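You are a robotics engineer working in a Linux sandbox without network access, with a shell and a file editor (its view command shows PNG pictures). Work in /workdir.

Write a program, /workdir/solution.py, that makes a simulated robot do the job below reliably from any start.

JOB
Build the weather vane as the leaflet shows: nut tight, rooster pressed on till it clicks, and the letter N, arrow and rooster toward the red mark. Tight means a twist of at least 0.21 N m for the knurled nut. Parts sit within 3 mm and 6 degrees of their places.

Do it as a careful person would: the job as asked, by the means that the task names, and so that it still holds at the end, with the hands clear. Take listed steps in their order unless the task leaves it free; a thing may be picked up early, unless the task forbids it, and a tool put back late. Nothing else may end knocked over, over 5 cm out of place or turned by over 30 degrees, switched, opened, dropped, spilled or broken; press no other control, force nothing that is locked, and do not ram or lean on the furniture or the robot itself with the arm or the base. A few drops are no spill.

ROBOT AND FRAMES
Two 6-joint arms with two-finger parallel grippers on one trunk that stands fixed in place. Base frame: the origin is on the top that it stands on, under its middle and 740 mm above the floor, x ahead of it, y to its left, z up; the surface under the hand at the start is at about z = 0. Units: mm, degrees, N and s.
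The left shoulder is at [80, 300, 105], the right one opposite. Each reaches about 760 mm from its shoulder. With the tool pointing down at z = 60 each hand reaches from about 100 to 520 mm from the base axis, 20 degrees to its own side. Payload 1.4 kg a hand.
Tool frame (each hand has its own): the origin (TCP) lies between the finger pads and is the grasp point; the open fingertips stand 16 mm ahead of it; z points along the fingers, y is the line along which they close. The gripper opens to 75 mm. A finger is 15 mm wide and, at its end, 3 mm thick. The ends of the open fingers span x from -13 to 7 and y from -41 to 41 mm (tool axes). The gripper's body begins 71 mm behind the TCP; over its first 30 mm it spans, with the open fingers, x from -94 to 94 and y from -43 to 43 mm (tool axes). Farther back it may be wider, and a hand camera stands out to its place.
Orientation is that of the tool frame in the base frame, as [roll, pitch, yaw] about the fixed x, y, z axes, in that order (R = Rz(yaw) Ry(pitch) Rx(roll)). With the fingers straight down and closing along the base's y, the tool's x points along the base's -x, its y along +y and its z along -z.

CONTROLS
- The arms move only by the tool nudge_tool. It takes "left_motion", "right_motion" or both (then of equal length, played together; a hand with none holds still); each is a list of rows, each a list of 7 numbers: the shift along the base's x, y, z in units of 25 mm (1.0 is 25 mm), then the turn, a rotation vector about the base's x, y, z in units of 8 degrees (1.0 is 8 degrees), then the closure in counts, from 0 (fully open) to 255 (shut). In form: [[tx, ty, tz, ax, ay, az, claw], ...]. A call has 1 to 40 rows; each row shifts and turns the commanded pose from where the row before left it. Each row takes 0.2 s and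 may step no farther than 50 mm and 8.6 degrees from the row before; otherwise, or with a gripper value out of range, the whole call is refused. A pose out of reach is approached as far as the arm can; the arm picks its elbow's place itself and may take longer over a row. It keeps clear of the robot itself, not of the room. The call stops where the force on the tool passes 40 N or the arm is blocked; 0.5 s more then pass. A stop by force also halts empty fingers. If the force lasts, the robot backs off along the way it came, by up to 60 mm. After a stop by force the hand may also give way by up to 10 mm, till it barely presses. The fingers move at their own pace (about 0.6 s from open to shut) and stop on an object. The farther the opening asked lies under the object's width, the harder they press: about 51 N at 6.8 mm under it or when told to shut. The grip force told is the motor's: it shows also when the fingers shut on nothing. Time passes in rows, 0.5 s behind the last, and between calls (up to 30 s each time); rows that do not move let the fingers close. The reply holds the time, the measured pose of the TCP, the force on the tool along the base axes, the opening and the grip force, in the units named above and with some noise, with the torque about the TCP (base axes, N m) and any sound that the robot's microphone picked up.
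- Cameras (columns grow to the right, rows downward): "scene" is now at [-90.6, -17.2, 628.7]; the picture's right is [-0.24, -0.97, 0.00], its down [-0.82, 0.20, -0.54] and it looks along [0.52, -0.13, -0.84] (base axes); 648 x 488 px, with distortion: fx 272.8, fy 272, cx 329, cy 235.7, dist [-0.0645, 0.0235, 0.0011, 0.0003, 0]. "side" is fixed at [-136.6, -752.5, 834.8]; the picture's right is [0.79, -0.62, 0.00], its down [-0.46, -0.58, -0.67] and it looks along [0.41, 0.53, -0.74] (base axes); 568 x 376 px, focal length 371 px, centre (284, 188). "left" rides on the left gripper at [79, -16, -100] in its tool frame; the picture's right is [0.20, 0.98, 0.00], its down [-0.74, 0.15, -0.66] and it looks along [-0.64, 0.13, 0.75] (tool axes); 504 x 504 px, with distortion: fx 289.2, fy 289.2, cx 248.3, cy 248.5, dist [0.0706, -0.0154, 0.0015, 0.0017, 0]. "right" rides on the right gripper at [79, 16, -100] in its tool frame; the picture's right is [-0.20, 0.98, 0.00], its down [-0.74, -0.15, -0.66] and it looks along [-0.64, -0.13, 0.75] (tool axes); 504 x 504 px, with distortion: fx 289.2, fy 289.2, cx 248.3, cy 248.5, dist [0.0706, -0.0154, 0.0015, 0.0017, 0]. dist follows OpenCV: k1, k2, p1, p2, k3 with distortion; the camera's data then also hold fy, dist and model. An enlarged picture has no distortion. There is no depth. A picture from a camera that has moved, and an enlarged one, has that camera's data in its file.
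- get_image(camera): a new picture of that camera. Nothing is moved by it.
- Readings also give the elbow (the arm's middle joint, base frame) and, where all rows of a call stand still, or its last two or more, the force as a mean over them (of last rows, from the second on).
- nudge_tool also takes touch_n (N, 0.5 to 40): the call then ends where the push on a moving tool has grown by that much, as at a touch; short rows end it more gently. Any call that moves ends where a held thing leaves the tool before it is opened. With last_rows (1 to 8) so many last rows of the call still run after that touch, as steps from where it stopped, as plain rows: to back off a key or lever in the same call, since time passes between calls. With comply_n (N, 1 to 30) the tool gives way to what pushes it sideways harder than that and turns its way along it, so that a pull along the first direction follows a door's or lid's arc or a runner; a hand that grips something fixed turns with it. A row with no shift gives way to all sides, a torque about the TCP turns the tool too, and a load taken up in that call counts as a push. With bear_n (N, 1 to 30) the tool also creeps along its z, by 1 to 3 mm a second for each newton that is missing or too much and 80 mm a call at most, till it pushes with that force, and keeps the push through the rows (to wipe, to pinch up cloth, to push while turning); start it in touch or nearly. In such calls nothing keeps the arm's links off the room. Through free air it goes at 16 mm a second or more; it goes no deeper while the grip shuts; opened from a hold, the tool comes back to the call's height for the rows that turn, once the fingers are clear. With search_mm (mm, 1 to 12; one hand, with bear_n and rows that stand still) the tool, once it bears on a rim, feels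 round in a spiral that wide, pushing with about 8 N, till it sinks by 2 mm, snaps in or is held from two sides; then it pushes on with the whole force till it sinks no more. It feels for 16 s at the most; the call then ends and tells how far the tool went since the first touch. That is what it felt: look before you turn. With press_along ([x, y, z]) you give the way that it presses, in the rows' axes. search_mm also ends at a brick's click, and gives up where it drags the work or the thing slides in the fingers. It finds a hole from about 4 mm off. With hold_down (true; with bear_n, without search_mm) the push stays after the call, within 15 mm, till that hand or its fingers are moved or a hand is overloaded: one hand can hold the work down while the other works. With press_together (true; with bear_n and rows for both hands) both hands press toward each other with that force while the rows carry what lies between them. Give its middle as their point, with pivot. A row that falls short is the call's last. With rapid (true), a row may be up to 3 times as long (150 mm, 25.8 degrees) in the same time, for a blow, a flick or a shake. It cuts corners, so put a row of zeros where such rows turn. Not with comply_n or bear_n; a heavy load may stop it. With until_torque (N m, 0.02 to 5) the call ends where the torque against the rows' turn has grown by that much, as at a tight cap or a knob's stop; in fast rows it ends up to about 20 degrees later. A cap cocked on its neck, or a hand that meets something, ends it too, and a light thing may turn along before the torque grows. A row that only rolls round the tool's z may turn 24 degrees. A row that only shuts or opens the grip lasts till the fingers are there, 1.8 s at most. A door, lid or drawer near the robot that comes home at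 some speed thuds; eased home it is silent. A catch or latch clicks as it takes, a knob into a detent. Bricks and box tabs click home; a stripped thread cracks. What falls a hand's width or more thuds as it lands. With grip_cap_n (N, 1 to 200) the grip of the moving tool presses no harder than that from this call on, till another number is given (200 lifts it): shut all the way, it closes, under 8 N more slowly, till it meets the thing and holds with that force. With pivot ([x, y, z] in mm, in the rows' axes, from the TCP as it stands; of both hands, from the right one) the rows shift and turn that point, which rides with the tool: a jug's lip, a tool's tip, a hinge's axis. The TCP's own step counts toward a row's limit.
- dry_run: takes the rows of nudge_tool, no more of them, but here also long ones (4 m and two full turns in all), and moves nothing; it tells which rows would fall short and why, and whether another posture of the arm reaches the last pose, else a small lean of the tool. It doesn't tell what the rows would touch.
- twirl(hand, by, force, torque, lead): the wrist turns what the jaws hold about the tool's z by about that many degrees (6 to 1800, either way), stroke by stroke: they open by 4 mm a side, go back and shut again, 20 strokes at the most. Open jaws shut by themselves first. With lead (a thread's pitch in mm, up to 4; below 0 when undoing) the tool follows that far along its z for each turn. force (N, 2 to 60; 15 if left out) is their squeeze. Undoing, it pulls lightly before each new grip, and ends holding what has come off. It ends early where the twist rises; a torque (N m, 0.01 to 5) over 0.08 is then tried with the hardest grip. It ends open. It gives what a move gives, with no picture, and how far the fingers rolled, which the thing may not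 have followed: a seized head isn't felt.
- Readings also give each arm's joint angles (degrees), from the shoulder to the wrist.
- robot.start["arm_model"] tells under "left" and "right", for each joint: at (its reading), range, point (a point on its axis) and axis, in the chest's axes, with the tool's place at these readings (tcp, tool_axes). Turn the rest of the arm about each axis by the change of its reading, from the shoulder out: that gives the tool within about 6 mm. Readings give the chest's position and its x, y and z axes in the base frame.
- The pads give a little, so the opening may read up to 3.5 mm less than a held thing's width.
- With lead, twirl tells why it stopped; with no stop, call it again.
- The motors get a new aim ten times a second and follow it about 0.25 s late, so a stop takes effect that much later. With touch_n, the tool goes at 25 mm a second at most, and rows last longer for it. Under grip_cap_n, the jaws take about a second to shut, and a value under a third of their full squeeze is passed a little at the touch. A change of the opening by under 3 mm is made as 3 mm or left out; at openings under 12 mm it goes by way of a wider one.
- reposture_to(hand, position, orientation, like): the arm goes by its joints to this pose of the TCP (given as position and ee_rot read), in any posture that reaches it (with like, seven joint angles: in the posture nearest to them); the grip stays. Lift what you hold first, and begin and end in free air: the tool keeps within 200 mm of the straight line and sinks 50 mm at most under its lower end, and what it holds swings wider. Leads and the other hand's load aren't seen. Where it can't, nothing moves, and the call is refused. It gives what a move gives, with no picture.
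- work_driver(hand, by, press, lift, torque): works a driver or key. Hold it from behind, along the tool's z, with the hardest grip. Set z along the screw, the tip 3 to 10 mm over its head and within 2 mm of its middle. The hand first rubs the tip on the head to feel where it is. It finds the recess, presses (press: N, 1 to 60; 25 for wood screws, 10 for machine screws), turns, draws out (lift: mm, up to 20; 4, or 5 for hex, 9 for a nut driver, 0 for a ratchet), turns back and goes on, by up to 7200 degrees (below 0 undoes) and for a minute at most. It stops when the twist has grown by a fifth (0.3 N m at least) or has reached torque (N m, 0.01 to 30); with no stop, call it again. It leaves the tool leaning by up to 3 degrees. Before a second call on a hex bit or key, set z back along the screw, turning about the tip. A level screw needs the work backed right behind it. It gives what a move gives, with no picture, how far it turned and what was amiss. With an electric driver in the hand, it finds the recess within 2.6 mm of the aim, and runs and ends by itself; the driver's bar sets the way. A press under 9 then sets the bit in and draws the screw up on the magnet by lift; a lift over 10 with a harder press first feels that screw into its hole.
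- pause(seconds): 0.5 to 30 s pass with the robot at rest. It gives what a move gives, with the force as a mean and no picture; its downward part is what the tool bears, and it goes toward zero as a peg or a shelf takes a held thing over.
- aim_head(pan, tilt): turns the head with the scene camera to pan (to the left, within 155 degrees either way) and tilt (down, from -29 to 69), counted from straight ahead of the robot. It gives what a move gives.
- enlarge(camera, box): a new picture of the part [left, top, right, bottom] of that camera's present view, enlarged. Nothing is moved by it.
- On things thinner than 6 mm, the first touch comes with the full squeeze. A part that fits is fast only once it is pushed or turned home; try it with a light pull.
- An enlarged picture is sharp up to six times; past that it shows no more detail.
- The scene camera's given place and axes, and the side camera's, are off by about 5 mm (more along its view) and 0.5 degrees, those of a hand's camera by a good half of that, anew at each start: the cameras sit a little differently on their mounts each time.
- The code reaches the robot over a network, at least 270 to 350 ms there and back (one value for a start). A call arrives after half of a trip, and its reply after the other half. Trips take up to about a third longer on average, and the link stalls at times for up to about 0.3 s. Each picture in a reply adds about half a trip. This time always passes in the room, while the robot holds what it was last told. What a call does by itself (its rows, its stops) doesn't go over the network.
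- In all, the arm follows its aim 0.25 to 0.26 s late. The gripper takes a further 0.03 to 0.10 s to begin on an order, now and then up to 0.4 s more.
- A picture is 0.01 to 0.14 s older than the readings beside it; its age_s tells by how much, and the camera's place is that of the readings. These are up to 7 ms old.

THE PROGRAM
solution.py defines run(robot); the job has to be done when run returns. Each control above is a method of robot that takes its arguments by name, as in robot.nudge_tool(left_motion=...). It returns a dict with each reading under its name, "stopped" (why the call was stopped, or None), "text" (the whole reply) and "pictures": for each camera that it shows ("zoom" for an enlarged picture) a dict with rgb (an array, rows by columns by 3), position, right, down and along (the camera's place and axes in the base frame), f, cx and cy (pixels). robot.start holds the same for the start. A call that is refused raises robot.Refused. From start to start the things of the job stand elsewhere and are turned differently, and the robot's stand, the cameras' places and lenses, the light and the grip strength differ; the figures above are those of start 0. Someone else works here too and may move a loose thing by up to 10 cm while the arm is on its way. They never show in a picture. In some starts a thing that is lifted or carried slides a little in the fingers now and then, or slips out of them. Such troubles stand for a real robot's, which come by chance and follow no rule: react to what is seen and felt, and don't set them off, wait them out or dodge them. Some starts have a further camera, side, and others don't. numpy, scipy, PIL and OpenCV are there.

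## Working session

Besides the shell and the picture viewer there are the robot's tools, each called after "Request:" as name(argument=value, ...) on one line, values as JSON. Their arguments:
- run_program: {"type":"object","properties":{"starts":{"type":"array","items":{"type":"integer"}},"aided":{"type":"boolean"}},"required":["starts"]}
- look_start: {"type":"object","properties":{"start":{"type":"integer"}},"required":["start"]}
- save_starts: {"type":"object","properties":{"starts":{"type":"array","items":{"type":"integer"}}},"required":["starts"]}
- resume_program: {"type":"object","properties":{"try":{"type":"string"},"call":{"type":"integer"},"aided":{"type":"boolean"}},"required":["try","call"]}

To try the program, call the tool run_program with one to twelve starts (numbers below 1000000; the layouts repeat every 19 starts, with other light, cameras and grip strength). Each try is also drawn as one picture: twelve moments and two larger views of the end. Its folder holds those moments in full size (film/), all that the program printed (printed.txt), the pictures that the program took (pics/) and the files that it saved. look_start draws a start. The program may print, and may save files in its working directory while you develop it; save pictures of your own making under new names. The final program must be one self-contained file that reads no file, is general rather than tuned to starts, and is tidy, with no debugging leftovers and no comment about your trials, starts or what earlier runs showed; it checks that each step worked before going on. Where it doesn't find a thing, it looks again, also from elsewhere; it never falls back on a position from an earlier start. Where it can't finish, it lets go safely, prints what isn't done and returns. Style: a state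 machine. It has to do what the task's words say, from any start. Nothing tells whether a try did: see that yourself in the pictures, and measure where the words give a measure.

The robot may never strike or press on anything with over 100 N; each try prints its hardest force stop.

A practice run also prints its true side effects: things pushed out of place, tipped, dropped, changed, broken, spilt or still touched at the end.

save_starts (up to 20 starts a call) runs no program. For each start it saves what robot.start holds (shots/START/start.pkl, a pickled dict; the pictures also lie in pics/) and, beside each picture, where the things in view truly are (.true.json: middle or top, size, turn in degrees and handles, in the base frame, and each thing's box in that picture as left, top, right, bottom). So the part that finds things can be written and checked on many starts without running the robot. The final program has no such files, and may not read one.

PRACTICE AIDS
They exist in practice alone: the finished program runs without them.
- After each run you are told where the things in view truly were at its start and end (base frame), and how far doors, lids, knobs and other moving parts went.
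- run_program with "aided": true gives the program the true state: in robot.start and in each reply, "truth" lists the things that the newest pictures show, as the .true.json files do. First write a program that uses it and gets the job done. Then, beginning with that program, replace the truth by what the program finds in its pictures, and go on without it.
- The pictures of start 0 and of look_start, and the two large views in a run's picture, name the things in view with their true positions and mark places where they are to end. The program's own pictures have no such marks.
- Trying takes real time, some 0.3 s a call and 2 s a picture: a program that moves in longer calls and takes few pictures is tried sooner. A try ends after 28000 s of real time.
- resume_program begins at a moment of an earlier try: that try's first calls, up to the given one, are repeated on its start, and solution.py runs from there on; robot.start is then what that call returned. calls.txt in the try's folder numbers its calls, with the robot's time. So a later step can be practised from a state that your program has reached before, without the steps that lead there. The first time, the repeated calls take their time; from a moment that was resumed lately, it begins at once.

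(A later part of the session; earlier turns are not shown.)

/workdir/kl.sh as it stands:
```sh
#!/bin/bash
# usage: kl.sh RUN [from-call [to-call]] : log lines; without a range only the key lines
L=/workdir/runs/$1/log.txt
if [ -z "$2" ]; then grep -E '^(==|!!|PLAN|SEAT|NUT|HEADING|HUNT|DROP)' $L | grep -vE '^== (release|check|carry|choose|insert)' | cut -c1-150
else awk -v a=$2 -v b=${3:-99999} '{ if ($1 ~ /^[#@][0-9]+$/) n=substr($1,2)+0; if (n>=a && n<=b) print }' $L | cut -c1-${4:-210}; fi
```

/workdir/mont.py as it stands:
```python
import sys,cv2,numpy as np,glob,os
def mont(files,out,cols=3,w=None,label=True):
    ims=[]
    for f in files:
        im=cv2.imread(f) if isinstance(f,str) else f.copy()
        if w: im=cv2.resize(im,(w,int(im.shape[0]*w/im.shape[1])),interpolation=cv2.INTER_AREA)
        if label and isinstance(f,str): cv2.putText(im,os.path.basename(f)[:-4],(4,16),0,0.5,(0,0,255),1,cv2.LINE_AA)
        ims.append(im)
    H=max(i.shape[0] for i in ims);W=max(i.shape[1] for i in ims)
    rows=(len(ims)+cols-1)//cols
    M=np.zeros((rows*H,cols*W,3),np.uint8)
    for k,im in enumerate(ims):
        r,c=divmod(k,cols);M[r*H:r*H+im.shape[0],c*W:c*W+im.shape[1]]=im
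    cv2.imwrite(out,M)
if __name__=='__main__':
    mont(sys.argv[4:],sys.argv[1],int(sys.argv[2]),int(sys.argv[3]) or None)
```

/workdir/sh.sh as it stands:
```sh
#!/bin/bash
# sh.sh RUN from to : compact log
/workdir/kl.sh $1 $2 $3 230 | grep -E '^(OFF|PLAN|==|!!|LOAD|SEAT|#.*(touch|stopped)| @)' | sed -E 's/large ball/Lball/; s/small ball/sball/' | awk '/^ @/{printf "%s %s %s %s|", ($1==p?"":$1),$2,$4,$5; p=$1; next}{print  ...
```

View /workdir/runs/048_start134/film.png

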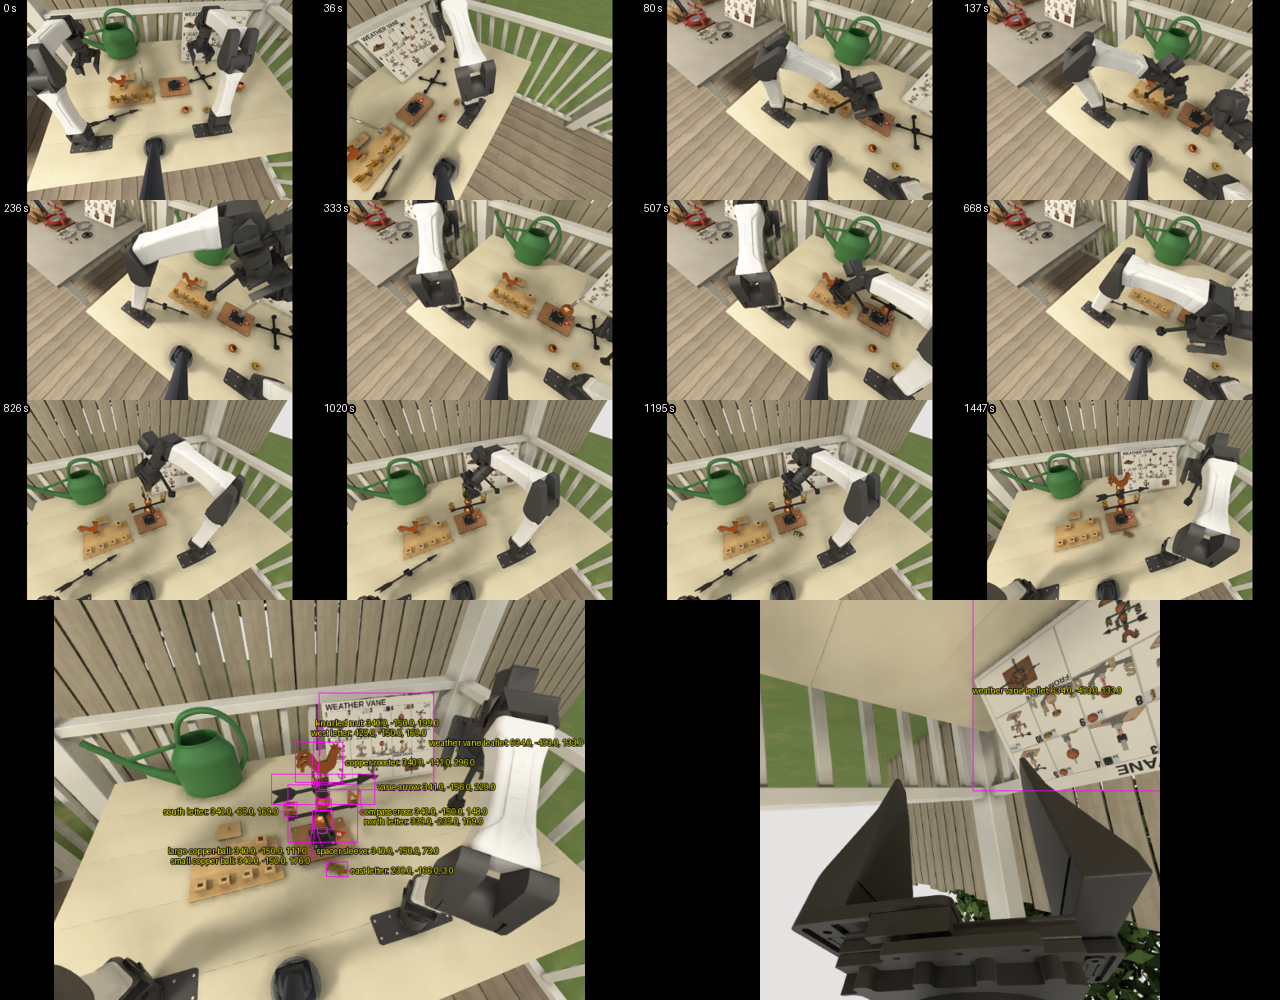

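```bash
cd /workdir && ./sh.sh 048_start134 311 327 | cut -c1-260; grep -n "^== " runs/048_start134/log.txt | sed -n '/nut/,$p' | head -22; cat src/s65_turn.py | sed -n 1,135p
```

```text
@312 cross 0.85 n443| S 0.85 n435| E 0.84 n385| E 0.85 n382|
== insert E call 313 t582 real1161
@314 mast 0.72 n120| cross 0.78 n478| cross 0.78 n478| N 0.76 n112| E 0.81 n329|@315 cross 0.85 n417| S 0.84 n436| E 0.85 n383|
OFF E [ 1.11 -1.53 25.56 0.81 -0.62 0.51] grip [ 0.35 0.85 0.73 0.01 0.27 -0.69]
@318 mast 0.69 n136| cross 0.77 n458| cross 0.76 n459| N 0.78 n11| E 0.86 n337|@319 cross 0.86 n397| S 0.84 n390| E 0.84 n383|
OFF E [ 0.21 -0.17 15.91 -0.24 0.09 0.18] grip [ 0.42 0.86 0.67 -0.03 0.24 -0.75]
#320 t591.2 r n6 d[ 0.2 0.4 -19.3 -0. 0. -0.2] c255 {'touch_n': 15} -> p[256.1, -153.3, 179.4] F[1.0, 0.4, 1.3] M[0.0, 0.0, 0.01] gap26.7/53 
@321 mast 0.79 n124| cross 0.82 n381| E 0.94 n243|@322 cross 0.90 n367| S 0.81 n222| E 0.93 n324|
OFF E [ 0.61 0.45 -0.14 -0.03 1.7 -1.09] grip [ 0.47 0.88 0.62 0.01 0.32 -0.73]
== release E call 322 t591 real1194
== check E call 325 t598 real1206
@326 cross 0.81 n399| N 0.83 n204| E 0.91 n415|
SEAT E [-0.02 -0.11 -0.46 0.17 -0.09 -0.7 ] mast 0.5 cross 0.5
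== choose E call 326 t598 real1209
== choose sball call 326 t598 real1209
== pick sball call 326 t598 real1209
PLAN sball right tilt 34 w 40 cost 0.5 turn 120 skew 0 -> mast final [ 344. -152. 160.]
782:== choose nut call 387 t754 real1548
783:== pick nut call 387 t754 real1548
796:== carry nut call 396 t780 real1591
803:== set_down nut call 399 t788 real1607
810:== release nut call 403 t793 real1617
814:== check nut call 406 t797 real1624
818:== choose nut call 407 t797 real1625
819:== pick nut call 407 t797 real1625
830:== carry nut call 416 t814 real1648
843:== insert nut call 421 t831 real1686
953:== release nut call 452 t869 real1812
957:== check nut call 455 t876 real1824
965:== choose nut call 456 t876 real1826
966:== pick nut call 456 t876 real1826
986:== carry nut call 466 t897 real1859
997:== insert nut call 471 t907 real1879
1030:== release nut call 479 t916 real1917
1034:== check nut call 482 t923 real1932
1041:== choose nut call 483 t923 real1934
1042:== tighten nut call 483 t923 real1934
1222:== choose arrow call 611 t1238 real2750
1223:== pick arrow call 611 t1238 real2750
# ---------------------------------------------------------------- tightening the nut

NUT_SEAT, NUT_PITCH = 135.7, 1.25
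NUT_HOLDS = holds("nut", heights(9), [0], range(14, 54, 4), [12], 30.7, 14, 30)
TIGHT = 0.38  # N m beyond the arm's friction


def heading_on_base(rig, thing):
    return heading(inverse(rig.things["base"].pose()) @ thing.pose())


def plan_strokes(rig):
    """The arm, the hold and the ends of the longest arc through which a hand can turn the nut."""
    mast, turns = rig.things["mast"], np.arange(0, 360, 5)
    solids = rig.solids(mast, rig.things["nut"], rig.things["small ball"])
    best, most = None, 0
    for arm, hold in itertools.product(rig.arms.values(), NUT_HOLDS):
        low, high = (about(mast.pose() @ shift(z=z), turns, hold.tool) for z in (NUT_SEAT, NUT_SEAT + 8))
        clear = Space(arm.hand, round(hold.opening), solids).clearance(backward(arm.hand, low))
        good = (np.minimum(arm.room(low), arm.room(high)) > 5) & (clear > 8)
        length = -5
        for k in range(2 * len(turns)):
            length = length + 5 if good[k % len(turns)] else -5
            if length >= 40 and (worth := min(length, 130) - 40 * hold.cost) > most:
                spare = max(length - 110, 0) / 2
                best, most = (arm, hold, 5 * k - spare, 5 * k - length + spare), worth
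    if best is None:
        raise Trouble("no hand can turn the nut")
    return best


class Wrench:
    """A hand that turns the nut clockwise, stroke by stroke, from the first angle to the last."""

    def __init__(self, rig):
        self.rig, self.nut, self.mast = rig, rig.things["nut"], rig.things["mast"]
        self.arm, self.hold, self.first, self.last = plan_strokes(rig)
        self.friction = [0.05]

    def height(self):
        return self.nut.relative()[2, 3]

    def arc(self, *angles):
        return about(self.mast.pose() @ shift(z=self.height()), np.linspace(angles[0], angles[-1], 16), self.hold.tool)

    def angle(self):
        middle = (self.first + self.last) / 2
        return middle + wrap(heading(inverse(self.mast.pose()) @ self.arm.pose() @ inverse(self.hold.tool)) - middle)

    def look(self):
        self.rig.unsettle(self.mast)
        self.nut.put(self.mast, shift(z=self.height()), (0.4, 0.4, 1.5, 1, 1, 1), MAST_TIP - NUT_SEAT)
        doubts = {self.mast: None, self.rig.things["small ball"]: None, self.nut: ASKEW}
        return self.nut in look(self.rig, self.rig.cameras[self.arm.hand], doubts, self.nut.points(), 30)

    def come(self):
        middle = (self.first + self.last) / 2
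        park(self.rig, self.rig.other(self.arm))
        self.rig.travel(self.arm, self.arc(middle)[0] @ shift(z=-35), self.hold.opening)
        if not self.look():
            self.nut.lost = True
            raise Trouble("the nut is not to be seen on the mast")
        self.rig.glide(self.arm, self.arc(middle)[0], mm=10)

    def open_at(self, angle):
        self.rig.grip(self.arm, self.hold.opening)
        self.rig.glide(self.arm, *self.arc(self.angle(), angle), mm=30, degrees=8)

    def shut(self, force):
        self.rig.grip(self.arm, 0, grip_cap_n=force)
        if abs(self.arm.gap - self.hold.width + 1) > 4:
            self.rig.grip(self.arm, self.hold.opening)
            raise Trouble("the fingers missed the nut")

    def stroke(self, sink):
        """One light stroke that bears down a little; tells whether the nut resisted."""
        self.shut(30)
        poses = [shift(z=-sink * min(k / 5, 1)) @ where for k, where in enumerate(self.arc(self.first, self.last))]
        stopped = self.rig.push(self.arm, *poses, degrees=7, until_torque=0.15)["stopped"]
        self.nut.anchor = shift(z=NUT_PITCH * (self.angle() - self.first) / 360) @ self.nut.anchor
        if not stopped:
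            self.friction.append(self.arm.torque[2])
        return bool(stopped)

    def pull(self):
        """Turns on in small steps with the hardest grip; returns the greatest twist that the nut took."""
        self.rig.settle(self.arm, self.arc(self.first)[0], 1)
        self.shut(200)
        friction, most = max(np.median(self.friction), 0), 0
        for angle in np.arange(self.first - 3, self.last, -3):
            self.rig.play(self.arm, [self.arm.reading_for(self.arc(angle)[0])] * 3)
            most = max(most, self.arm.torque[2] - friction)
            if most > TIGHT or self.arm.torque[2] - friction < most - 0.12:
                break
        self.rig.relax(self.arm)
        return most

    def square_up(self):
        """Eases the whole vane back through the play of the mast in its socket, until the cross lies square to the base."""
        rig, cross = self.rig, self.rig.things["cross"]
        doubts = {self.mast.parent: None, cross: SWUNG / 3, **dict.fromkeys(borne(rig, cross))}
        for _ in range(4):
            rig.belief.loosen("mast", SWUNG / 4)
            for camera in (head_on(rig, cross.pose()[:3, 3]), rig.cameras[self.arm.hand]):
                look(rig, camera, doubts)
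            if abs(off := heading_on_base(rig, cross)) < 0.7:
                return
            rig.settle(self.arm, self.arc(self.angle())[0])
            self.shut(30)
            rig.push(self.arm, *self.arc(self.angle(), self.angle() - np.clip(off, -6, 6)), degrees=1)
            self.mast.anchor = self.mast.anchor @ spin(-off)
            rig.grip(self.arm, self.hold.opening)

    def leave(self):
        self.rig.glide(self.arm, self.arm.pose() @ shift(z=-35), mm=10)


def tighten(rig):
    wrench, pulls = Wrench(rig), [0]
    wrench.come()
    resisted = False
    for turned in np.arange(0, 12 * 360, wrench.first - wrench.last):
        wrench.open_at(wrench.first)
        if resisted or turned % 500 < wrench.first - wrench.last:
            wrench.look()
        if resisted and wrench.height() < NUT_SEAT + 1.8:
            pulls.append(wrench.pull())
        else:
            resisted = wrench.stroke(2.5 if wrench.height() > PARTS["nut"].seat[2, 3] - 1 else 0.8)
        if tight := max(pulls) > (TIGHT if len(pulls) < 4 else 0.27):
            break
    wrench.open_at((wrench.first + wrench.last) / 2)
    wrench.square_up()
    wrench.leave()
    if not tight:
```

```bash
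cd /workdir && sed -n 1042,1222p runs/048_start134/log.txt | cut -c1-170 | grep -v "c255 ->.*n1 \| n1 d\[0. 0. 0. 0. 0. 0.\]" | head -130; ls runs/048_start134/ov | awk '$1>"0440" && $1<"0615"' | tr '\n' ' '
```

```text
== tighten nut call 483 t923 real1934
PLAN strokes right 46 (172.5, 62.5)
#484 t929.3 l n17 d[-38.9 484.9 -40.5 1.6 1.2 100.3] c0 -> p[244.1, 451.8, 282.4] F[0.8, -0.1, 0.5] M[-0.01, 0.02, 0.05] gap74.5/0 
#485 t930.8 r n3 d[-6. -4.2 11.9 -0. -0. -0. ] c110 -> p[319.4, -169.4, 264.8] F[-0.2, -0.1, -1.3] M[0.01, 0.01, 0.0] gap42.6/0 
#486 t932.8 r n6 d[ -7. 3.2 -21.3 5.6 -13.2 -4.9] c103 -> p[310.8, -166.1, 243.7] F[0.0, -0.3, 0.9] M[0.01, 0.02, 0.0] gap45.8/0 
 @487 mast found 0.85 n43 off[ 0.1 -0.9 -0.2 -0.2 -0. -0.7] sd[1.2 1.2 1.5 1. 2.5 0.9] cpu0.1
 @487 small ball found 0.93 n162 off[ 0.3 0.4 0.6 0.2 -0.1 0.3] sd[0.7 0.8 1.9 1. 3.6 0.7] cpu0.1
 @487 nut found 0.91 n182 off[ 0.2 0.7 -0.7 -0.4 0. 0.1] sd[0.6 1.6 1.2 1.2 2.6 1. ] cpu0.1
NUT look True [ -0.05 -0.08 143.19] Mz 0.00
#488 t935.9 r n6 d[ 21.5 13.3 -23.5 -0.4 -0.4 -0.2] c103 -> p[334.0, -151.6, 219.5] F[-1.1, 0.3, 1.8] M[0.01, 0.04, -0.01] gap45.8/0 
#490 t939.6 r n9 d[ 6.8 -6.3 0.6 0.4 -1.1 54.1] c103 -> p[340.4, -158.7, 220.3] F[-2.3, 0.0, -2.8] M[-0.06, -0.05, -0.01] gap45.8/0 
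 @491 mast found 0.77 n40 off[-1.6 0. 0.1 -0.1 -0.1 -0.5] sd[1.7 1.5 1.8 0.9 2.7 0.8] cpu0.1
 @491 small ball found 0.96 n189 off[ 0.4 -0.5 -0.5 -0.2 0.2 0.5] sd[0.6 0.8 1.9 0.9 3.7 0.5] cpu0.1
 @491 nut found 0.79 n180 off[-0.3 0. -0.2 0.1 0.1 0.2] sd[0.6 1.5 1.1 1.2 2.8 1.1] cpu0.1
 @491 nut found 0.78 n181 off[-0.2 0. -0.3 -0.2 -2. 0.4] sd[1.3 4.2 1.5 3.3 5.7 3.2] cpu0.1
NUT look True [ 0.06 0.14 143.16] Mz -0.01
#493 t949.9 r n18 d[ -6.2 12. -5.7 0.3 3.8 -109.9] c255 {'until_torque': 0.15} -> p[335.1, -147.1, 216.5] F[-1.1, -1.4, 0.5] M[-0.07, -0.03, 0.09] gap29.4/32 
#495 t955.2 r n16 d[ 5.8 -11.5 3.7 0.1 -3.9 110.1] c103 -> p[340.1, -158.6, 218.5] F[-1.7, 1.5, -1.4] M[-0.05, 0.0, -0.04] gap44.5/0 
#497 t961.8 r n18 d[ -6.1 13.1 -5.1 -0. 4.3 -110. ] c255 {'until_torque': 0.15} -> p[334.3, -146.4, 214.8] F[-1.0, -2.2, 0.2] M[-0.08, -0.03, 0.06] gap30.2/32 
#499 t967.1 r n16 d[ 5.6 -13. 5. 0.3 -4.2 109.8] c103 -> p[340.4, -158.5, 218.4] F[-2.4, 1.7, -3.0] M[-0.06, -0.04, -0.02] gap44.3/0 
#501 t975.3 r n18 d[ -6.1 13.1 -5.1 -0. 4.3 -110. ] c255 {'until_torque': 0.15} -> p[334.3, -145.9, 215.0] F[-0.7, 1.1, 4.9] M[-0.06, 0.03, 0.09] gap29.6/30 
#503 t980.5 r n16 d[ 5.7 -13.9 4.4 0. -4.1 109.9] c103 -> p[339.8, -158.5, 217.6] F[-1.5, 0.4, -1.5] M[-0.02, 0.01, -0.04] gap44.7/0 
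#505 t988.2 r n18 d[ -6.1 13.1 -5.1 -0. 4.3 -110. ] c255 {'until_torque': 0.15} -> p[333.4, -146.8, 214.7] F[-1.0, -2.5, -0.2] M[-0.1, 0.06, 0.07] gap29.6/31 
#507 t993.7 r n16 d[ 7. -11.9 3.7 0. -4.4 109.8] c103 -> p[340.3, -158.0, 216.6] F[-2.6, 0.2, -3.4] M[0.0, -0.01, -0.02] gap44.7/0 
#509 t1001.2 r n18 d[ -6.1 13.1 -5.1 -0. 4.3 -110. ] c255 {'until_torque': 0.15} -> p[334.8, -146.1, 213.2] F[-0.4, -2.0, 0.5] M[-0.09, -0.04, 0.03] gap30.4/32 
#511 t1006.3 r n16 d[ 6.2 -13.4 5. 0.4 -4.4 109.7] c103 -> p[339.6, -157.3, 215.9] F[-1.1, 0.7, -1.6] M[-0.02, 0.01, 0.0] gap44.3/0 
 @512 mast found 0.85 n40 off[ 0.4 -0.6 0.4 0.1 -0. 0.1] sd[0.7 0.8 1.2 0.8 2.8 0.7] cpu0.1
 @512 small ball found 0.93 n191 off[ 0.1 0. -0. 0. -0.1 0.1] sd[0.4 0.4 1.4 0.9 3.9 0.5] cpu0.0
 @512 nut found 0.90 n181 off[-0.1 0.2 -0.3 -0.1 -0. 0. ] sd[0.5 1.5 1. 1.2 3. 1.1] cpu0.1
NUT look True [ 0.07 0.09 141.37] Mz 0.00
#514 t1015.1 r n18 d[ -6.1 13.2 -5. -0.2 4.3 -110. ] c255 {'until_torque': 0.15} -> p[334.4, -146.5, 212.9] F[0.3, -1.2, 0.8] M[-0.14, 0.02, 0.05] gap29.6/31 
#516 t1020.3 r n16 d[ 6.3 -12.2 4.9 -0.3 -4.1 110. ] c103 -> p[339.7, -157.4, 217.0] F[-2.4, 0.3, -2.7] M[0.03, -0.03, 0.03] gap44.7/0 
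#518 t1027.2 r n18 d[ -5.9 13. -3.4 -0.2 4.2 -110. ] c255 {'until_torque': 0.15} -> p[334.1, -145.3, 213.7] F[0.3, -3.4, -0.1] M[0.02, 0.08, 0.03] gap29.8/31 
#520 t1032.5 r n16 d[ 6.2 -13.9 4. 0. -4.4 110.2] c103 -> p[340.6, -158.1, 218.0] F[-2.1, 0.7, -1.8] M[-0.01, -0.05, 0.0] gap44.9/0 
#522 t1038.8 r n18 d[ -5.9 13. -3.4 -0.2 4.2 -110. ] c255 {'until_torque': 0.15} -> p[334.2, -146.1, 214.5] F[-1.7, -2.7, -0.1] M[-0.1, 0.0, 0.07] gap30.0/31 
#524 t1044.2 r n16 d[ 5.7 -13.2 2.8 0.1 -4.4 110. ] c103 -> p[340.4, -158.6, 215.6] F[-2.8, 1.4, -2.3] M[-0.03, -0.04, -0.02] gap45.1/0 
#526 t1051.8 r n18 d[ -5.9 13.1 -3.4 -0.2 4.2 -110. ] c255 {'until_torque': 0.15} -> p[333.8, -145.9, 213.1] F[-0.8, -2.5, 0.2] M[-0.04, -0.02, 0.08] gap29.4/26 
#528 t1057.0 r n16 d[ 6.3 -13.1 3.5 -0. -4.4 109.8] c103 -> p[339.1, -158.5, 216.1] F[-2.8, 0.8, -2.5] M[0.0, 0.01, -0.04] gap44.5/0 
#530 t1063.1 r n18 d[ -5.9 13.1 -3.4 -0.2 4.2 -110. ] c255 {'until_torque': 0.15} -> p[333.7, -145.3, 212.5] F[-1.0, -3.6, -0.5] M[-0.03, 0.03, 0.05] gap30.0/31 
#532 t1068.5 r n16 d[ 6. -14.3 3.3 0.2 -4.3 109.9] c103 -> p[339.5, -159.6, 216.7] F[-1.6, 0.5, -1.3] M[-0.02, -0.01, 0.0] gap44.9/0 
 @533 mast found 0.89 n40 off[-0.1 -0.5 0.4 0. -0. 0. ] sd[0.6 0.8 1.1 0.8 3. 0.7] cpu0.1
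 @533 small ball found 0.91 n169 off[ 0. -0.1 -0.3 0.1 0. 0.1] sd[0.4 0.4 1.3 0.9 4. 0.4] cpu0.0
 @533 nut found 0.80 n180 off[-0.3 0.2 -0.4 -0.1 -0. -0.2] sd[0.5 1.5 1. 1.2 3.2 1. ] cpu0.1
 @533 nut found 0.79 n181 off[-0.4 0.2 -0.7 0. 0. -0.2] sd[1.3 4.2 1.4 3.3 5.9 3.2] cpu0.1
NUT look True [ 0.1 0.18 139.56] Mz 0.00
#535 t1076.5 r n18 d[ -5.8 12.9 -3.3 -0.2 4.3 -110. ] c255 {'until_torque': 0.15} -> p[334.4, -146.5, 214.2] F[-1.7, -1.3, -0.4] M[-0.04, -0.05, 0.02] gap29.8/31 
#537 t1081.8 r n16 d[ 6.2 -12.4 2.1 0.4 -4. 109.7] c103 -> p[340.9, -159.0, 214.0] F[-0.5, -0.8, 0.1] M[0.02, 0.01, 0.01] gap44.9/0 
#539 t1087.9 r n18 d[ -5.8 13.2 -3.2 -0.3 4.3 -110. ] c255 {'until_torque': 0.15} -> p[333.9, -145.5, 210.8] F[-0.5, -2.5, -0.1] M[-0.07, -0.08, 0.05] gap29.6/31 
#541 t1093.4 r n16 d[ 6.3 -13.7 3. 0.2 -4.7 110.1] c103 -> p[340.8, -158.9, 214.0] F[-1.3, 0.9, -1.5] M[-0.03, 0.01, -0.04] gap44.5/0 
#543 t1099.5 r n18 d[ -5.9 13.2 -3.2 -0.3 4.3 -110. ] c255 {'until_torque': 0.15} -> p[334.0, -145.5, 210.8] F[-1.6, -2.8, -0.4] M[0.04, 0.03, 0.06] gap30.4/31 
#545 t1104.8 r n16 d[ 6. -13.9 3.3 0. -4.3 110. ] c103 -> p[341.7, -159.8, 215.7] F[-3.8, 0.8, -2.8] M[0.01, 0.0, 0.02] gap44.3/0 
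#547 t1110.9 r n18 d[ -5.9 13.2 -3.2 -0.3 4.3 -110. ] c255 {'until_torque': 0.15} -> p[334.3, -146.7, 212.3] F[-0.8, -1.0, 0.9] M[-0.04, -0.04, 0.02] gap29.6/31 
#549 t1116.3 r n16 d[ 6. -12.5 2.1 0.3 -4. 109.8] c103 -> p[342.6, -160.2, 213.4] F[-2.2, 1.0, -2.3] M[-0.02, -0.03, -0.04] gap44.7/0 
 @550 mast found 0.86 n42 off[-0. -0.2 0.2 0.1 -0. 0. ] sd[0.6 0.7 1.1 0.8 3.2 0.7] cpu0.1
 @550 small ball found 0.96 n150 off[-0.1 0.5 -1.4 1. 5. -0.4] sd[0.4 0.4 1.3 0.9 4.1 0.4] cpu0.0
 @550 nut found 0.87 n180 off[ 0.1 0.1 -0.3 -0.2 0.1 0.1] sd[0.5 1.5 1. 1.1 2.7 1. ] cpu0.1
NUT look True [ 0.02 -0.08 138.08] Mz -0.04
#552 t1123.7 r n19 d[ -6. 12.9 -3.1 -0.4 3.9 -107.1] c255 {'until_torque': 0.15} -> p[333.7, -146.6, 210.3] F[-0.6, -0.6, 2.2] M[0.04, 0.02, 0.11] gap29.8/31 
#554 t1129.0 r n16 d[ 6.6 -13.1 4.1 0.2 -4.2 109.9] c103 -> p[343.4, -159.9, 215.1] F[-1.8, 0.9, -1.9] M[-0.04, -0.03, 0.0] gap44.9/0 
#556 t1135.1 r n18 d[ -6.5 13.3 -3.2 -0.2 4. -109.9] c255 {'until_torque': 0.15} -> p[334.4, -147.3, 211.4] F[-0.2, -1.3, 0.9] M[-0.06, 0.05, 0.05] gap30.0/31 
#558 t1140.4 r n16 d[ 5.9 -12.3 2.4 0.2 -3.8 109.8] c103 -> p[342.5, -158.8, 212.5] F[-1.4, 0.5, -1.2] M[-0.01, 0.0, -0.02] gap45.1/0 
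#560 t1147.3 r n18 d[ -6.5 13.3 -3.2 -0.2 4. -109.9] c255 {'until_torque': 0.15} -> p[334.5, -146.0, 210.3] F[0.0, -2.9, 0.4] M[-0.01, -0.1, 0.02] gap29.4/31 
#562 t1152.7 r n16 d[ 5.5 -14.4 2.6 0.1 -3.8 110.1] c103 -> p[340.7, -159.9, 213.1] F[-2.2, 0.1, -1.5] M[-0.02, 0.0, -0.05] gap44.3/0 
#564 t1158.8 r n18 d[ -6.5 13.3 -3.2 -0.2 4. -109.9] c255 {'until_torque': 0.15} -> p[333.1, -146.7, 210.0] F[-1.1, -1.0, -0.2] M[-0.04, 0.04, 0.03] gap29.8/32 
#566 t1164.0 r n16 d[ 7.3 -12.6 2.2 0.4 -4.2 109.6] c103 -> p[341.3, -158.6, 211.4] F[-1.3, 0.8, -2.1] M[-0.02, -0.01, -0.04] gap44.9/0 
#568 t1171.8 r n18 d[ -6.5 13.3 -3.2 -0.2 4. -109.9] c255 {'until_torque': 0.15} -> p[333.1, -145.6, 208.3] F[-1.2, -1.6, -0.3] M[-0.06, 0.11, 0.03] gap30.2/31 
#570 t1177.1 r n16 d[ 6. -14. 3.7 0.4 -3.9 109.9] c103 -> p[341.0, -158.7, 212.1] F[-1.4, 0.6, -1.5] M[-0.01, -0.01, 0.01] gap45.1/0 
 @571 mast found 0.77 n44 off[ 0.1 -0.4 0.2 0.1 -0. -0. ] sd[0.6 0.8 1.1 0.8 2.7 0.7] cpu0.1
 @571 small ball found 0.83 n95 off[-0.1 0. 0. -0.2 0.1 0. ] sd[0.4 0.4 1.3 0.7 2.2 0.3] cpu0.0
 @571 nut found 0.85 n181 off[ 0.2 0.1 -0.3 -0. -0. 0.1] sd[0.5 1.5 1. 1.2 2.9 1. ] cpu0.1
NUT look True [ 0.01 -0.13 136.25] Mz 0.01
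#573 t1184.3 r n18 d[ -6.7 13.1 -3.1 -0. 4.1 -109.9] c255 {'until_torque': 0.15} -> p[333.2, -148.4, 210.8] F[1.0, 1.5, 1.2] M[0.03, 0.05, -0.04] gap29.4/26 heard: thud |
#575 t1189.2 r n14 d[ 7.4 -11.1 1.5 0.1 -2.6 90.8] c103 -> p[341.6, -159.7, 212.8] F[-2.7, 1.2, -0.4] M[-0.01, -0.01, -0.02] gap44.5/0 
 @576 mast found 0.91 n46 off[-0.2 -0.2 0.2 0.1 -0. 0. ] sd[0.6 0.7 1.1 0.8 2.9 0.7] cpu0.1
 @576 small ball found 0.85 n95 off[-0.2 -0.2 -0.1 -0.3 0.1 0.1] sd[0.4 0.4 1.3 0.7 2.4 0.3] cpu0.0
 @576 nut found 0.82 n181 off[ 0.4 0.2 -0.2 0. -0.1 0.3] sd[0.5 1.5 1. 1.2 3.1 1. ] cpu0.1
NUT look True [ -0.04 -0.27 136.12] Mz -0.02
#577 t1191.2 r n1 d[-1.8 0.2 0.2 0.4 -0.3 0.3] c103 -> p[339.8, -159.3, 212.2] F[2.3, 1.1, 0.8] M[-0.07, 0.02, -0.04] gap44.5/0 
#578 t1192.2 r n1 d[ 1.1 -0.5 0.1 -0. 0. -0.2] c103 -> p[340.7, -160.3, 211.7] F[-1.2, -0.3, -1.1] M[-0.03, -0.01, 0.01] gap44.5/0 
#580 t1194.8 r n3 d[-0.6 0.1 0. -0. 0.1 -2.9] c255 -> p[338.9, -160.0, 212.8] F[1.69, -0.71, 1.97] M[-0.16, -0.11, 0.17] gap29.2/53 
#581 t1196.3 r n3 d[-0.6 0.1 0.1 -0. 0.1 -2.9] c255 -> p[338.9, -159.7, 212.9] F[0.48, -1.03, 0.54] M[-0.05, -0.16, 0.23] gap29.2/53 
#582 t1197.7 r n3 d[-0.6 0.2 0.1 -0. 0.1 -2.9] c255 -> p[338.1, -159.4, 212.7] F[1.76, -0.9, 0.11] M[0.0, -0.07, 0.25] gap29.2/53 
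#583 t1199.2 r n3 d[-0.5 0.2 0.1 -0. 0.1 -3. ] c255 -> p[337.0, -159.1, 212.7] F[1.56, -1.21, 2.09] M[-0.12, -0.01, 0.25] gap29.2/53 
#584 t1200.7 r n3 d[-0.5 0.2 0.1 -0. 0.1 -3. ] c255 -> p[336.4, -158.7, 212.9] F[2.53, -0.5, 0.7] M[-0.09, 0.12, 0.31] gap29.2/53 
#585 t1202.1 r n3 d[-0.5 0.3 0.1 -0. 0.1 -3. ] c255 -> p[335.9, -158.3, 213.0] F[2.6, -0.29, 0.15] M[-0.05, 0.1, 0.35] gap29.2/54 
#586 t1203.5 r n3 d[-0.5 0.3 0. -0. 0.1 -3. ] c255 -> p[335.1, -157.4, 213.1] F[2.72, -1.47, 0.16] M[0.03, 0.11, 0.43] gap29.2/54 
#587 t1205.0 r n3 d[-0.4 0.3 0. -0. 0.1 -3. ] c255 -> p[335.2, -157.6, 213.0] F[1.78, -1.48, 0.17] M[0.09, 0.13, 0.43] gap29.2/53 
#588 t1206.4 r n3 d[-0.4 0.3 0. -0. 0.1 -3. ] c255 -> p[334.8, -157.0, 213.1] F[0.92, -1.53, -1.89] M[0.06, 0.0, 0.56] gap29.2/53 
#589 t1207.8 r n3 d[-1.6 0.9 0.4 -0.3 -1. 2.1] c255 -> p[334.4, -156.5, 213.0] F[-0.2, -0.7, -3.2] M[0.19, 0.0, 0.2] gap29.2/53 
NUT pull 0.51 [ -0.04 -0.27 136.12] Mz 0.20
#591 t1211.1 r n6 d[ -0.6 2.4 -1. 0.3 2.4 -30.1] c103 -> p[333.1, -153.5, 212.1] F[-0.3, 0.1, -0.4] M[-0.03, 0.01, 0.01] gap45.1/0 
 @593 base found 0.83 n436 off[-0.3 -0.2 -4.5 0.1 -0.1 0. ] sd[0.3 0.7 3.3 0.2 0.2 0.2] cpu0.1
 @593 cross found 0.77 n290 off[-0.2 0.2 -2. -0.1 3.8 3.9] sd[0.9 0.7 3. 0.4 2.9 2.9] cpu0.2
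 @593 cross found 0.77 n290 off[-0.2 0.2 -2. -0.1 3.8 3.8] sd[0.9 0.7 3. 0.4 4. 4. ] cpu0.1
 @593 S found 0.85 n445 off[ 0.1 -0.5 -3.7 -0.6 0.2 -0.1] sd[0.4 0.4 2.9 0.4 0.4 0.3] cpu0.0
 @593 N found 0.77 n117 off[-0.1 -0.1 -0.7 -0.1 0.1 0.1] sd[0.5 0.3 2.9 0.4 0.4 0.3] cpu0.0
 @593 E found 0.15 n383 off[-0.9 -1.3 -1.4 -1.2 1.1 1.2] sd[0.4 0.5 2.6 0.4 0.5 0.5] cpu0.0
 @594 cross found 0.83 n357 off[ 0.9 -0.4 0.5 0. -0.1 0.1] sd[1.3 1.3 1.5 0.4 0.4 0.3] cpu0.2
 @594 S found 0.84 n340 off[-0.6 0.8 -1.9 0. -0. -0. ] sd[0.4 0.5 1. 0.3 0.3 0.3] cpu0.0
 @594 N found 0.92 n323 off[ 0.4 0.1 -0.1 0.1 -0.1 0. ] sd[0.5 0.4 0.7 0.3 0.3 0.4] cpu0.0
 @594 W found 0.69 n291 off[-0.2 -0. -0.3 -0.2 -1.8 0.1] sd[0.5 0.4 1. 0.4 0.8 0.8] cpu0.0
 @594 E found 0.16 n265 off[ 1.4 -0.2 1.1 0.4 0.1 0.8] sd[0.6 0.5 0.4 0.3 0.5 0.5] cpu0.0
HEADING cross -3.9 call 594
#595 t1216.0 r n1 d[-1. -0.1 1.2 -0.1 0.3 0. ] c103 -> p[333.2, -152.9, 214.2] F[-1.7, -0.4, -2.2] M[0.0, -0.06, 0.0] gap45.1/0 
#596 t1217.1 r n1 d[ 0.1 -0.3 -1.5 -0.1 -0.1 0. ] c103 -> p[332.5, -153.2, 212.9] F[0.1, 0.1, 0.8] M[0.0, 0.0, 0.01] gap45.1/0 
#598 t1221.0 r n6 d[ 0.2 -0.6 0.1 0. -0.2 3.8] c255 -> p[332.2, -154.9, 212.3] F[-1.1, 0.0, 0.7] M[-0.04, -0.03, -0.08] gap29.4/31 
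 @601 base found 0.83 n434 off[-0. -0.5 -3.1 0.1 -0.1 -0. ] sd[0.2 0.6 3.2 0.2 0.2 0.2] cpu0.1
 @601 cross found 0.81 n326 off[ 0.1 0.2 -1. -0. 0.3 0.5] sd[0.2 0.3 2.9 0.2 2.1 2.1] cpu0.2
 @601 S found 0.87 n463 off[ 0.3 -0.1 -2.3 -0.2 0.1 -0.1] sd[0.4 0.3 2.8 0.3 0.3 0.3] cpu0.0
 @601 N found 0.80 n153 off[ 0.1 0.2 -1.9 -0.2 0.1 0.2] sd[0.4 0.2 2.9 0.3 0.3 0.3] cpu0.0
 @601 E found 0.14 n383 off[-0.8 0.4 -0.9 0.4 1.4 -0.1] sd[0.4 0.5 2.6 0.4 0.5 0.5] cpu0.0
 @602 cross found 0.83 n384 off[-0.9 -0.5 0.4 0. -0.1 0.1] sd[0.4 0.5 0.7 0.2 0.2 0.2] cpu0.1
 @602 S found 0.83 n348 off[-0.6 0.7 -1.3 -0. -0.1 0.1] sd[0.4 0.4 0.8 0.2 0.3 0.2] cpu0.0
 @602 N found 0.86 n344 off[-0.1 -0.1 -0. 0.1 0.1 0.2] sd[0.4 0.3 0.6 0.3 0.3 0.3] cpu0.0
 @602 W found 0.73 n283 off[ 0. -0.1 -0.1 -0. -0.1 0.1] sd[0.3 0.3 1. 0.3 0.5 0.4] cpu0.0
 @602 E found 0.18 n266 off[ 1.5 -0.3 0.5 -0.2 0.7 -0. ] sd[0.5 0.4 0.4 0.3 0.5 0.5] cpu0.0
HEADING cross -0.7 call 602
#603 t1226.7 r n1 d[-0.1 0.5 0.9 -0.2 0.1 0. ] c103 -> p[332.6, -154.1, 213.6] F[-0.6, -0.2, -2.0] M[0.02, -0.05, 0.0] gap44.3/0 
#604 t1227.7 r n1 d[ 1.2 -0.5 -1.1 0.2 -0.1 -0.3] c103 -> p[333.3, -155.0, 212.4] F[0.9, 0.6, 0.4] M[-0.01, 0.01, 0.0] gap44.3/0 
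#606 t1230.9 r n3 d[ 0. -0.1 0. 0. -0. 0.7] c255 -> p[333.3, -154.9, 212.2] F[0.5, 0.1, 2.5] M[-0.08, -0.01, -0.05] gap29.4/31 
 @609 base found 0.83 n433 off[-0. -0.3 -2.1 0.1 -0.1 -0. ] sd[0.2 0.6 3.2 0.2 0.2 0.2] cpu0.1
 @609 cross found 0.81 n308 off[-0. 0. 0.3 -0. 0.1 0.2] sd[0.2 0.3 2.8 0.2 2.1 2.1] cpu0.2
 @609 S found 0.87 n463 off[ 0.3 -0.3 -1.9 -0.1 0.1 -0. ] sd[0.4 0.3 2.7 0.2 0.3 0.2] cpu0.0
 @609 N found 0.80 n148 off[-0.2 0.1 -1.7 -0.1 0.1 0.2] sd[0.4 0.2 2.8 0.3 0.3 0.2] cpu0.0
 @609 E found 0.12 n383 off[-1. 0.9 -0. 1. 1. 0. ] sd[0.4 0.5 2.6 0.4 0.5 0.5] cpu0.0
 @610 cross found 0.83 n376 off[ 0.3 -0.4 0.4 -0. 0. 0. ] sd[0.3 0.4 0.7 0.2 0.2 0.2] cpu0.1
 @610 S found 0.82 n345 off[-0.4 0.6 -1.5 -0. -0. -0.1] sd[0.4 0.4 0.8 0.2 0.3 0.2] cpu0.0
 @610 N found 0.90 n333 off[ 0.2 -0.1 0. 0.1 0. 0.1] sd[0.4 0.3 0.6 0.2 0.3 0.2] cpu0.0
 @610 W found 0.70 n290 off[ 0.2 -0.1 -0.1 0. 0. -0.1] sd[0.3 0.3 0.9 0.3 0.4 0.3] cpu0.0
 @610 E found 0.22 n275 off[ 0.7 -0.3 1. -0.2 1.1 0.4] sd[0.5 0.4 0.4 0.3 0.5 0.5] cpu0.0
0440.jpg 0441.jpg 0444.jpg 0445.jpg 0448.jpg 0449.jpg 0451.jpg 0452.jpg 0456.jpg 0460.jpg 0462.jpg 0467.jpg 0470.jpg 0472.jpg 0473.jpg 0475.jpg 0476.jpg 0478.jpg 0479.jpg 0483.jpg 0487.jpg 0491.jpg 0512.jpg 0533.jpg 0550.jpg 0571.jpg 0576.jpg 0593.jpg 0594.jpg 0601.jpg 0602.jpg 0609.jpg 0610.jpg 0614.jpg 
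```

```bash
cd /workdir && grep -n "^#57[2-5] " runs/048_start134/log.txt | cut -c1-500; ls runs/048_start134/film runs/048_start134/pics | head -40; grep -n " E found" runs/048_start134/log.txt | awk -F'@' '{print $2}' | cut -c1-90 | sed -n '12,40p'; sed -n 570,576p runs/048_start134/calls.txt | cut -c1-200
```

```text
1152:#572 t1179.8 r n1 d[0. 0. 0. 0. 0. 0.] c255 {'grip_cap_n': 30} -> p[340.4, -158.9, 213.0] F[-1.53, 0.49, -0.46] M[0.03, -0.06, 0.01] gap29.4/26 
1153:#573 t1184.3 r n18 d[ -6.7 13.1 -3.1 -0. 4.1 -109.9] c255 {'until_torque': 0.15} -> p[333.2, -148.4, 210.8] F[1.0, 1.5, 1.2] M[0.03, 0.05, -0.04] gap29.4/26 heard: thud | stopped in row 15 (right hand): the torque grew by the amount asked; the commanded pose is now the measured one
1154:#574 t1185.6 r n1 d[0. 0. 0. 0. 0. 0.] c103 -> p[333.2, -148.4, 210.7] F[-0.02, 0.34, 0.01] M[-0.01, -0.04, 0.01] gap44.5/0 
1155:#575 t1189.2 r n14 d[ 7.4 -11.1 1.5 0.1 -2.6 90.8] c103 -> p[341.6, -159.7, 212.8] F[-2.7, 1.2, -0.4] M[-0.01, -0.01, -0.02] gap44.5/0 
runs/048_start134/film:
00_0s.png
01_36s.png
02_80s.png
03_137s.png
04_236s.png
05_333s.png
06_507s.png
07_668s.png
08_826s.png
09_1020s.png
10_1195s.png
11_1447s.png

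runs/048_start134/pics:
000_left.json
000_left.png
000_right.json
000_right.png
000_scene.json
000_scene.png
000_side.json
000_side.png
005_scene.json
005_scene.png
006_zoom.json
006_zoom.png
007_zoom.json
007_zoom.png
008_zoom.json
008_zoom.png
009_zoom.json
009_zoom.png
011_zoom.json
011_zoom.png
012_zoom.json
012_zoom.png
013_zoom.json
013_zoom.png
015_scene.json
314 E found 0.81 n329 off[ 1. -0.5 1. -0.6 -0. -0.5] sd[0.8 0.7 1.5 0.6 0.9 0.5] cpu0.1
315 E found 0.85 n383 off[ 0.1 0. -0.3 -0.2 0.1 0. ] sd[0.2 0.2 0.8 0.5 0.6 0.3] cpu0.0
318 E found 0.86 n337 off[-0.2 0. 0. -0.1 0.1 -0.1] sd[0.4 0.5 1.3 0.4 0.5 0.3] cpu0.0
319 E found 0.84 n383 off[ 0. -0. 0. -0.1 -0. 0. ] sd[0.2 0.2 0.7 0.3 0.4 0.2] cpu0.0
321 E found 0.94 n243 off[ 0.7 0. 1.6 -0.1 -0.2 -0.1] sd[0.7 0.8 1.5 0.4 0.5 0.4] cpu0.0
322 E found 0.93 n324 off[ 0. -0. -0.3 0. 0.1 -0. ] sd[0.1 0.2 0.7 0.3 0.4 0.2] cpu0.0
326 E found 0.91 n415 off[-0. -0.5 0. -0.1 -0.7 0.2] sd[0.5 0.8 1.3 1.2 2.5 1.2] cpu0.2
593 E found 0.15 n383 off[-0.9 -1.3 -1.4 -1.2 1.1 1.2] sd[0.4 0.5 2.6 0.4 0.5 0.5] cpu0.0
594 E found 0.16 n265 off[ 1.4 -0.2 1.1 0.4 0.1 0.8] sd[0.6 0.5 0.4 0.3 0.5 0.5] cpu0.0
601 E found 0.14 n383 off[-0.8 0.4 -0.9 0.4 1.4 -0.1] sd[0.4 0.5 2.6 0.4 0.5 0.5] cpu0.0
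602 E found 0.18 n266 off[ 1.5 -0.3 0.5 -0.2 0.7 -0. ] sd[0.5 0.4 0.4 0.3 0.5 0.5] cpu0.0
609 E found 0.12 n383 off[-1. 0.9 -0. 1. 1. 0. ] sd[0.4 0.5 2.6 0.4 0.5 0.5] cpu0.0
610 E found 0.22 n275 off[ 0.7 -0.3 1. -0.2 1.1 0.4] sd[0.5 0.4 0.4 0.3 0.5 0.5] cpu0.0
570 1177.1 s nudge_tool
571 1177.5 s enlarge
572 1179.8 s nudge_tool
573 1184.3 s nudge_tool
574 1185.6 s nudge_tool
575 1189.2 s nudge_tool
576 1189.5 s enlarge
```

```bash
cd /workdir && R=runs/048_start134; python3 - <<'EOF'
import cv2
R='/workdir/runs/048_start134/'
for k,n in (('09_1020s','b'),('10_1195s','c')):
    im=cv2.imread(R+'film/'+k+'.png'); print(im.shape); h,w=im.shape[:2]
    cv2.imwrite('/workdir/v/%s.png'%n,cv2.resize(im[int(h*.2):int(h*.75),int(w*.3):int(w*.72)],None,fx=3,fy=3,interpolation=cv2.INTER_CUBIC))
EOF
python3 mont.py v/a.png 3 520 v/b.png v/c.png $R/ov/0550.jpg $R/ov/0571.jpg $R/ov/0576.jpg $R/ov/0593.jpg
```

```text
(400, 640, 3)
(400, 640, 3)
```

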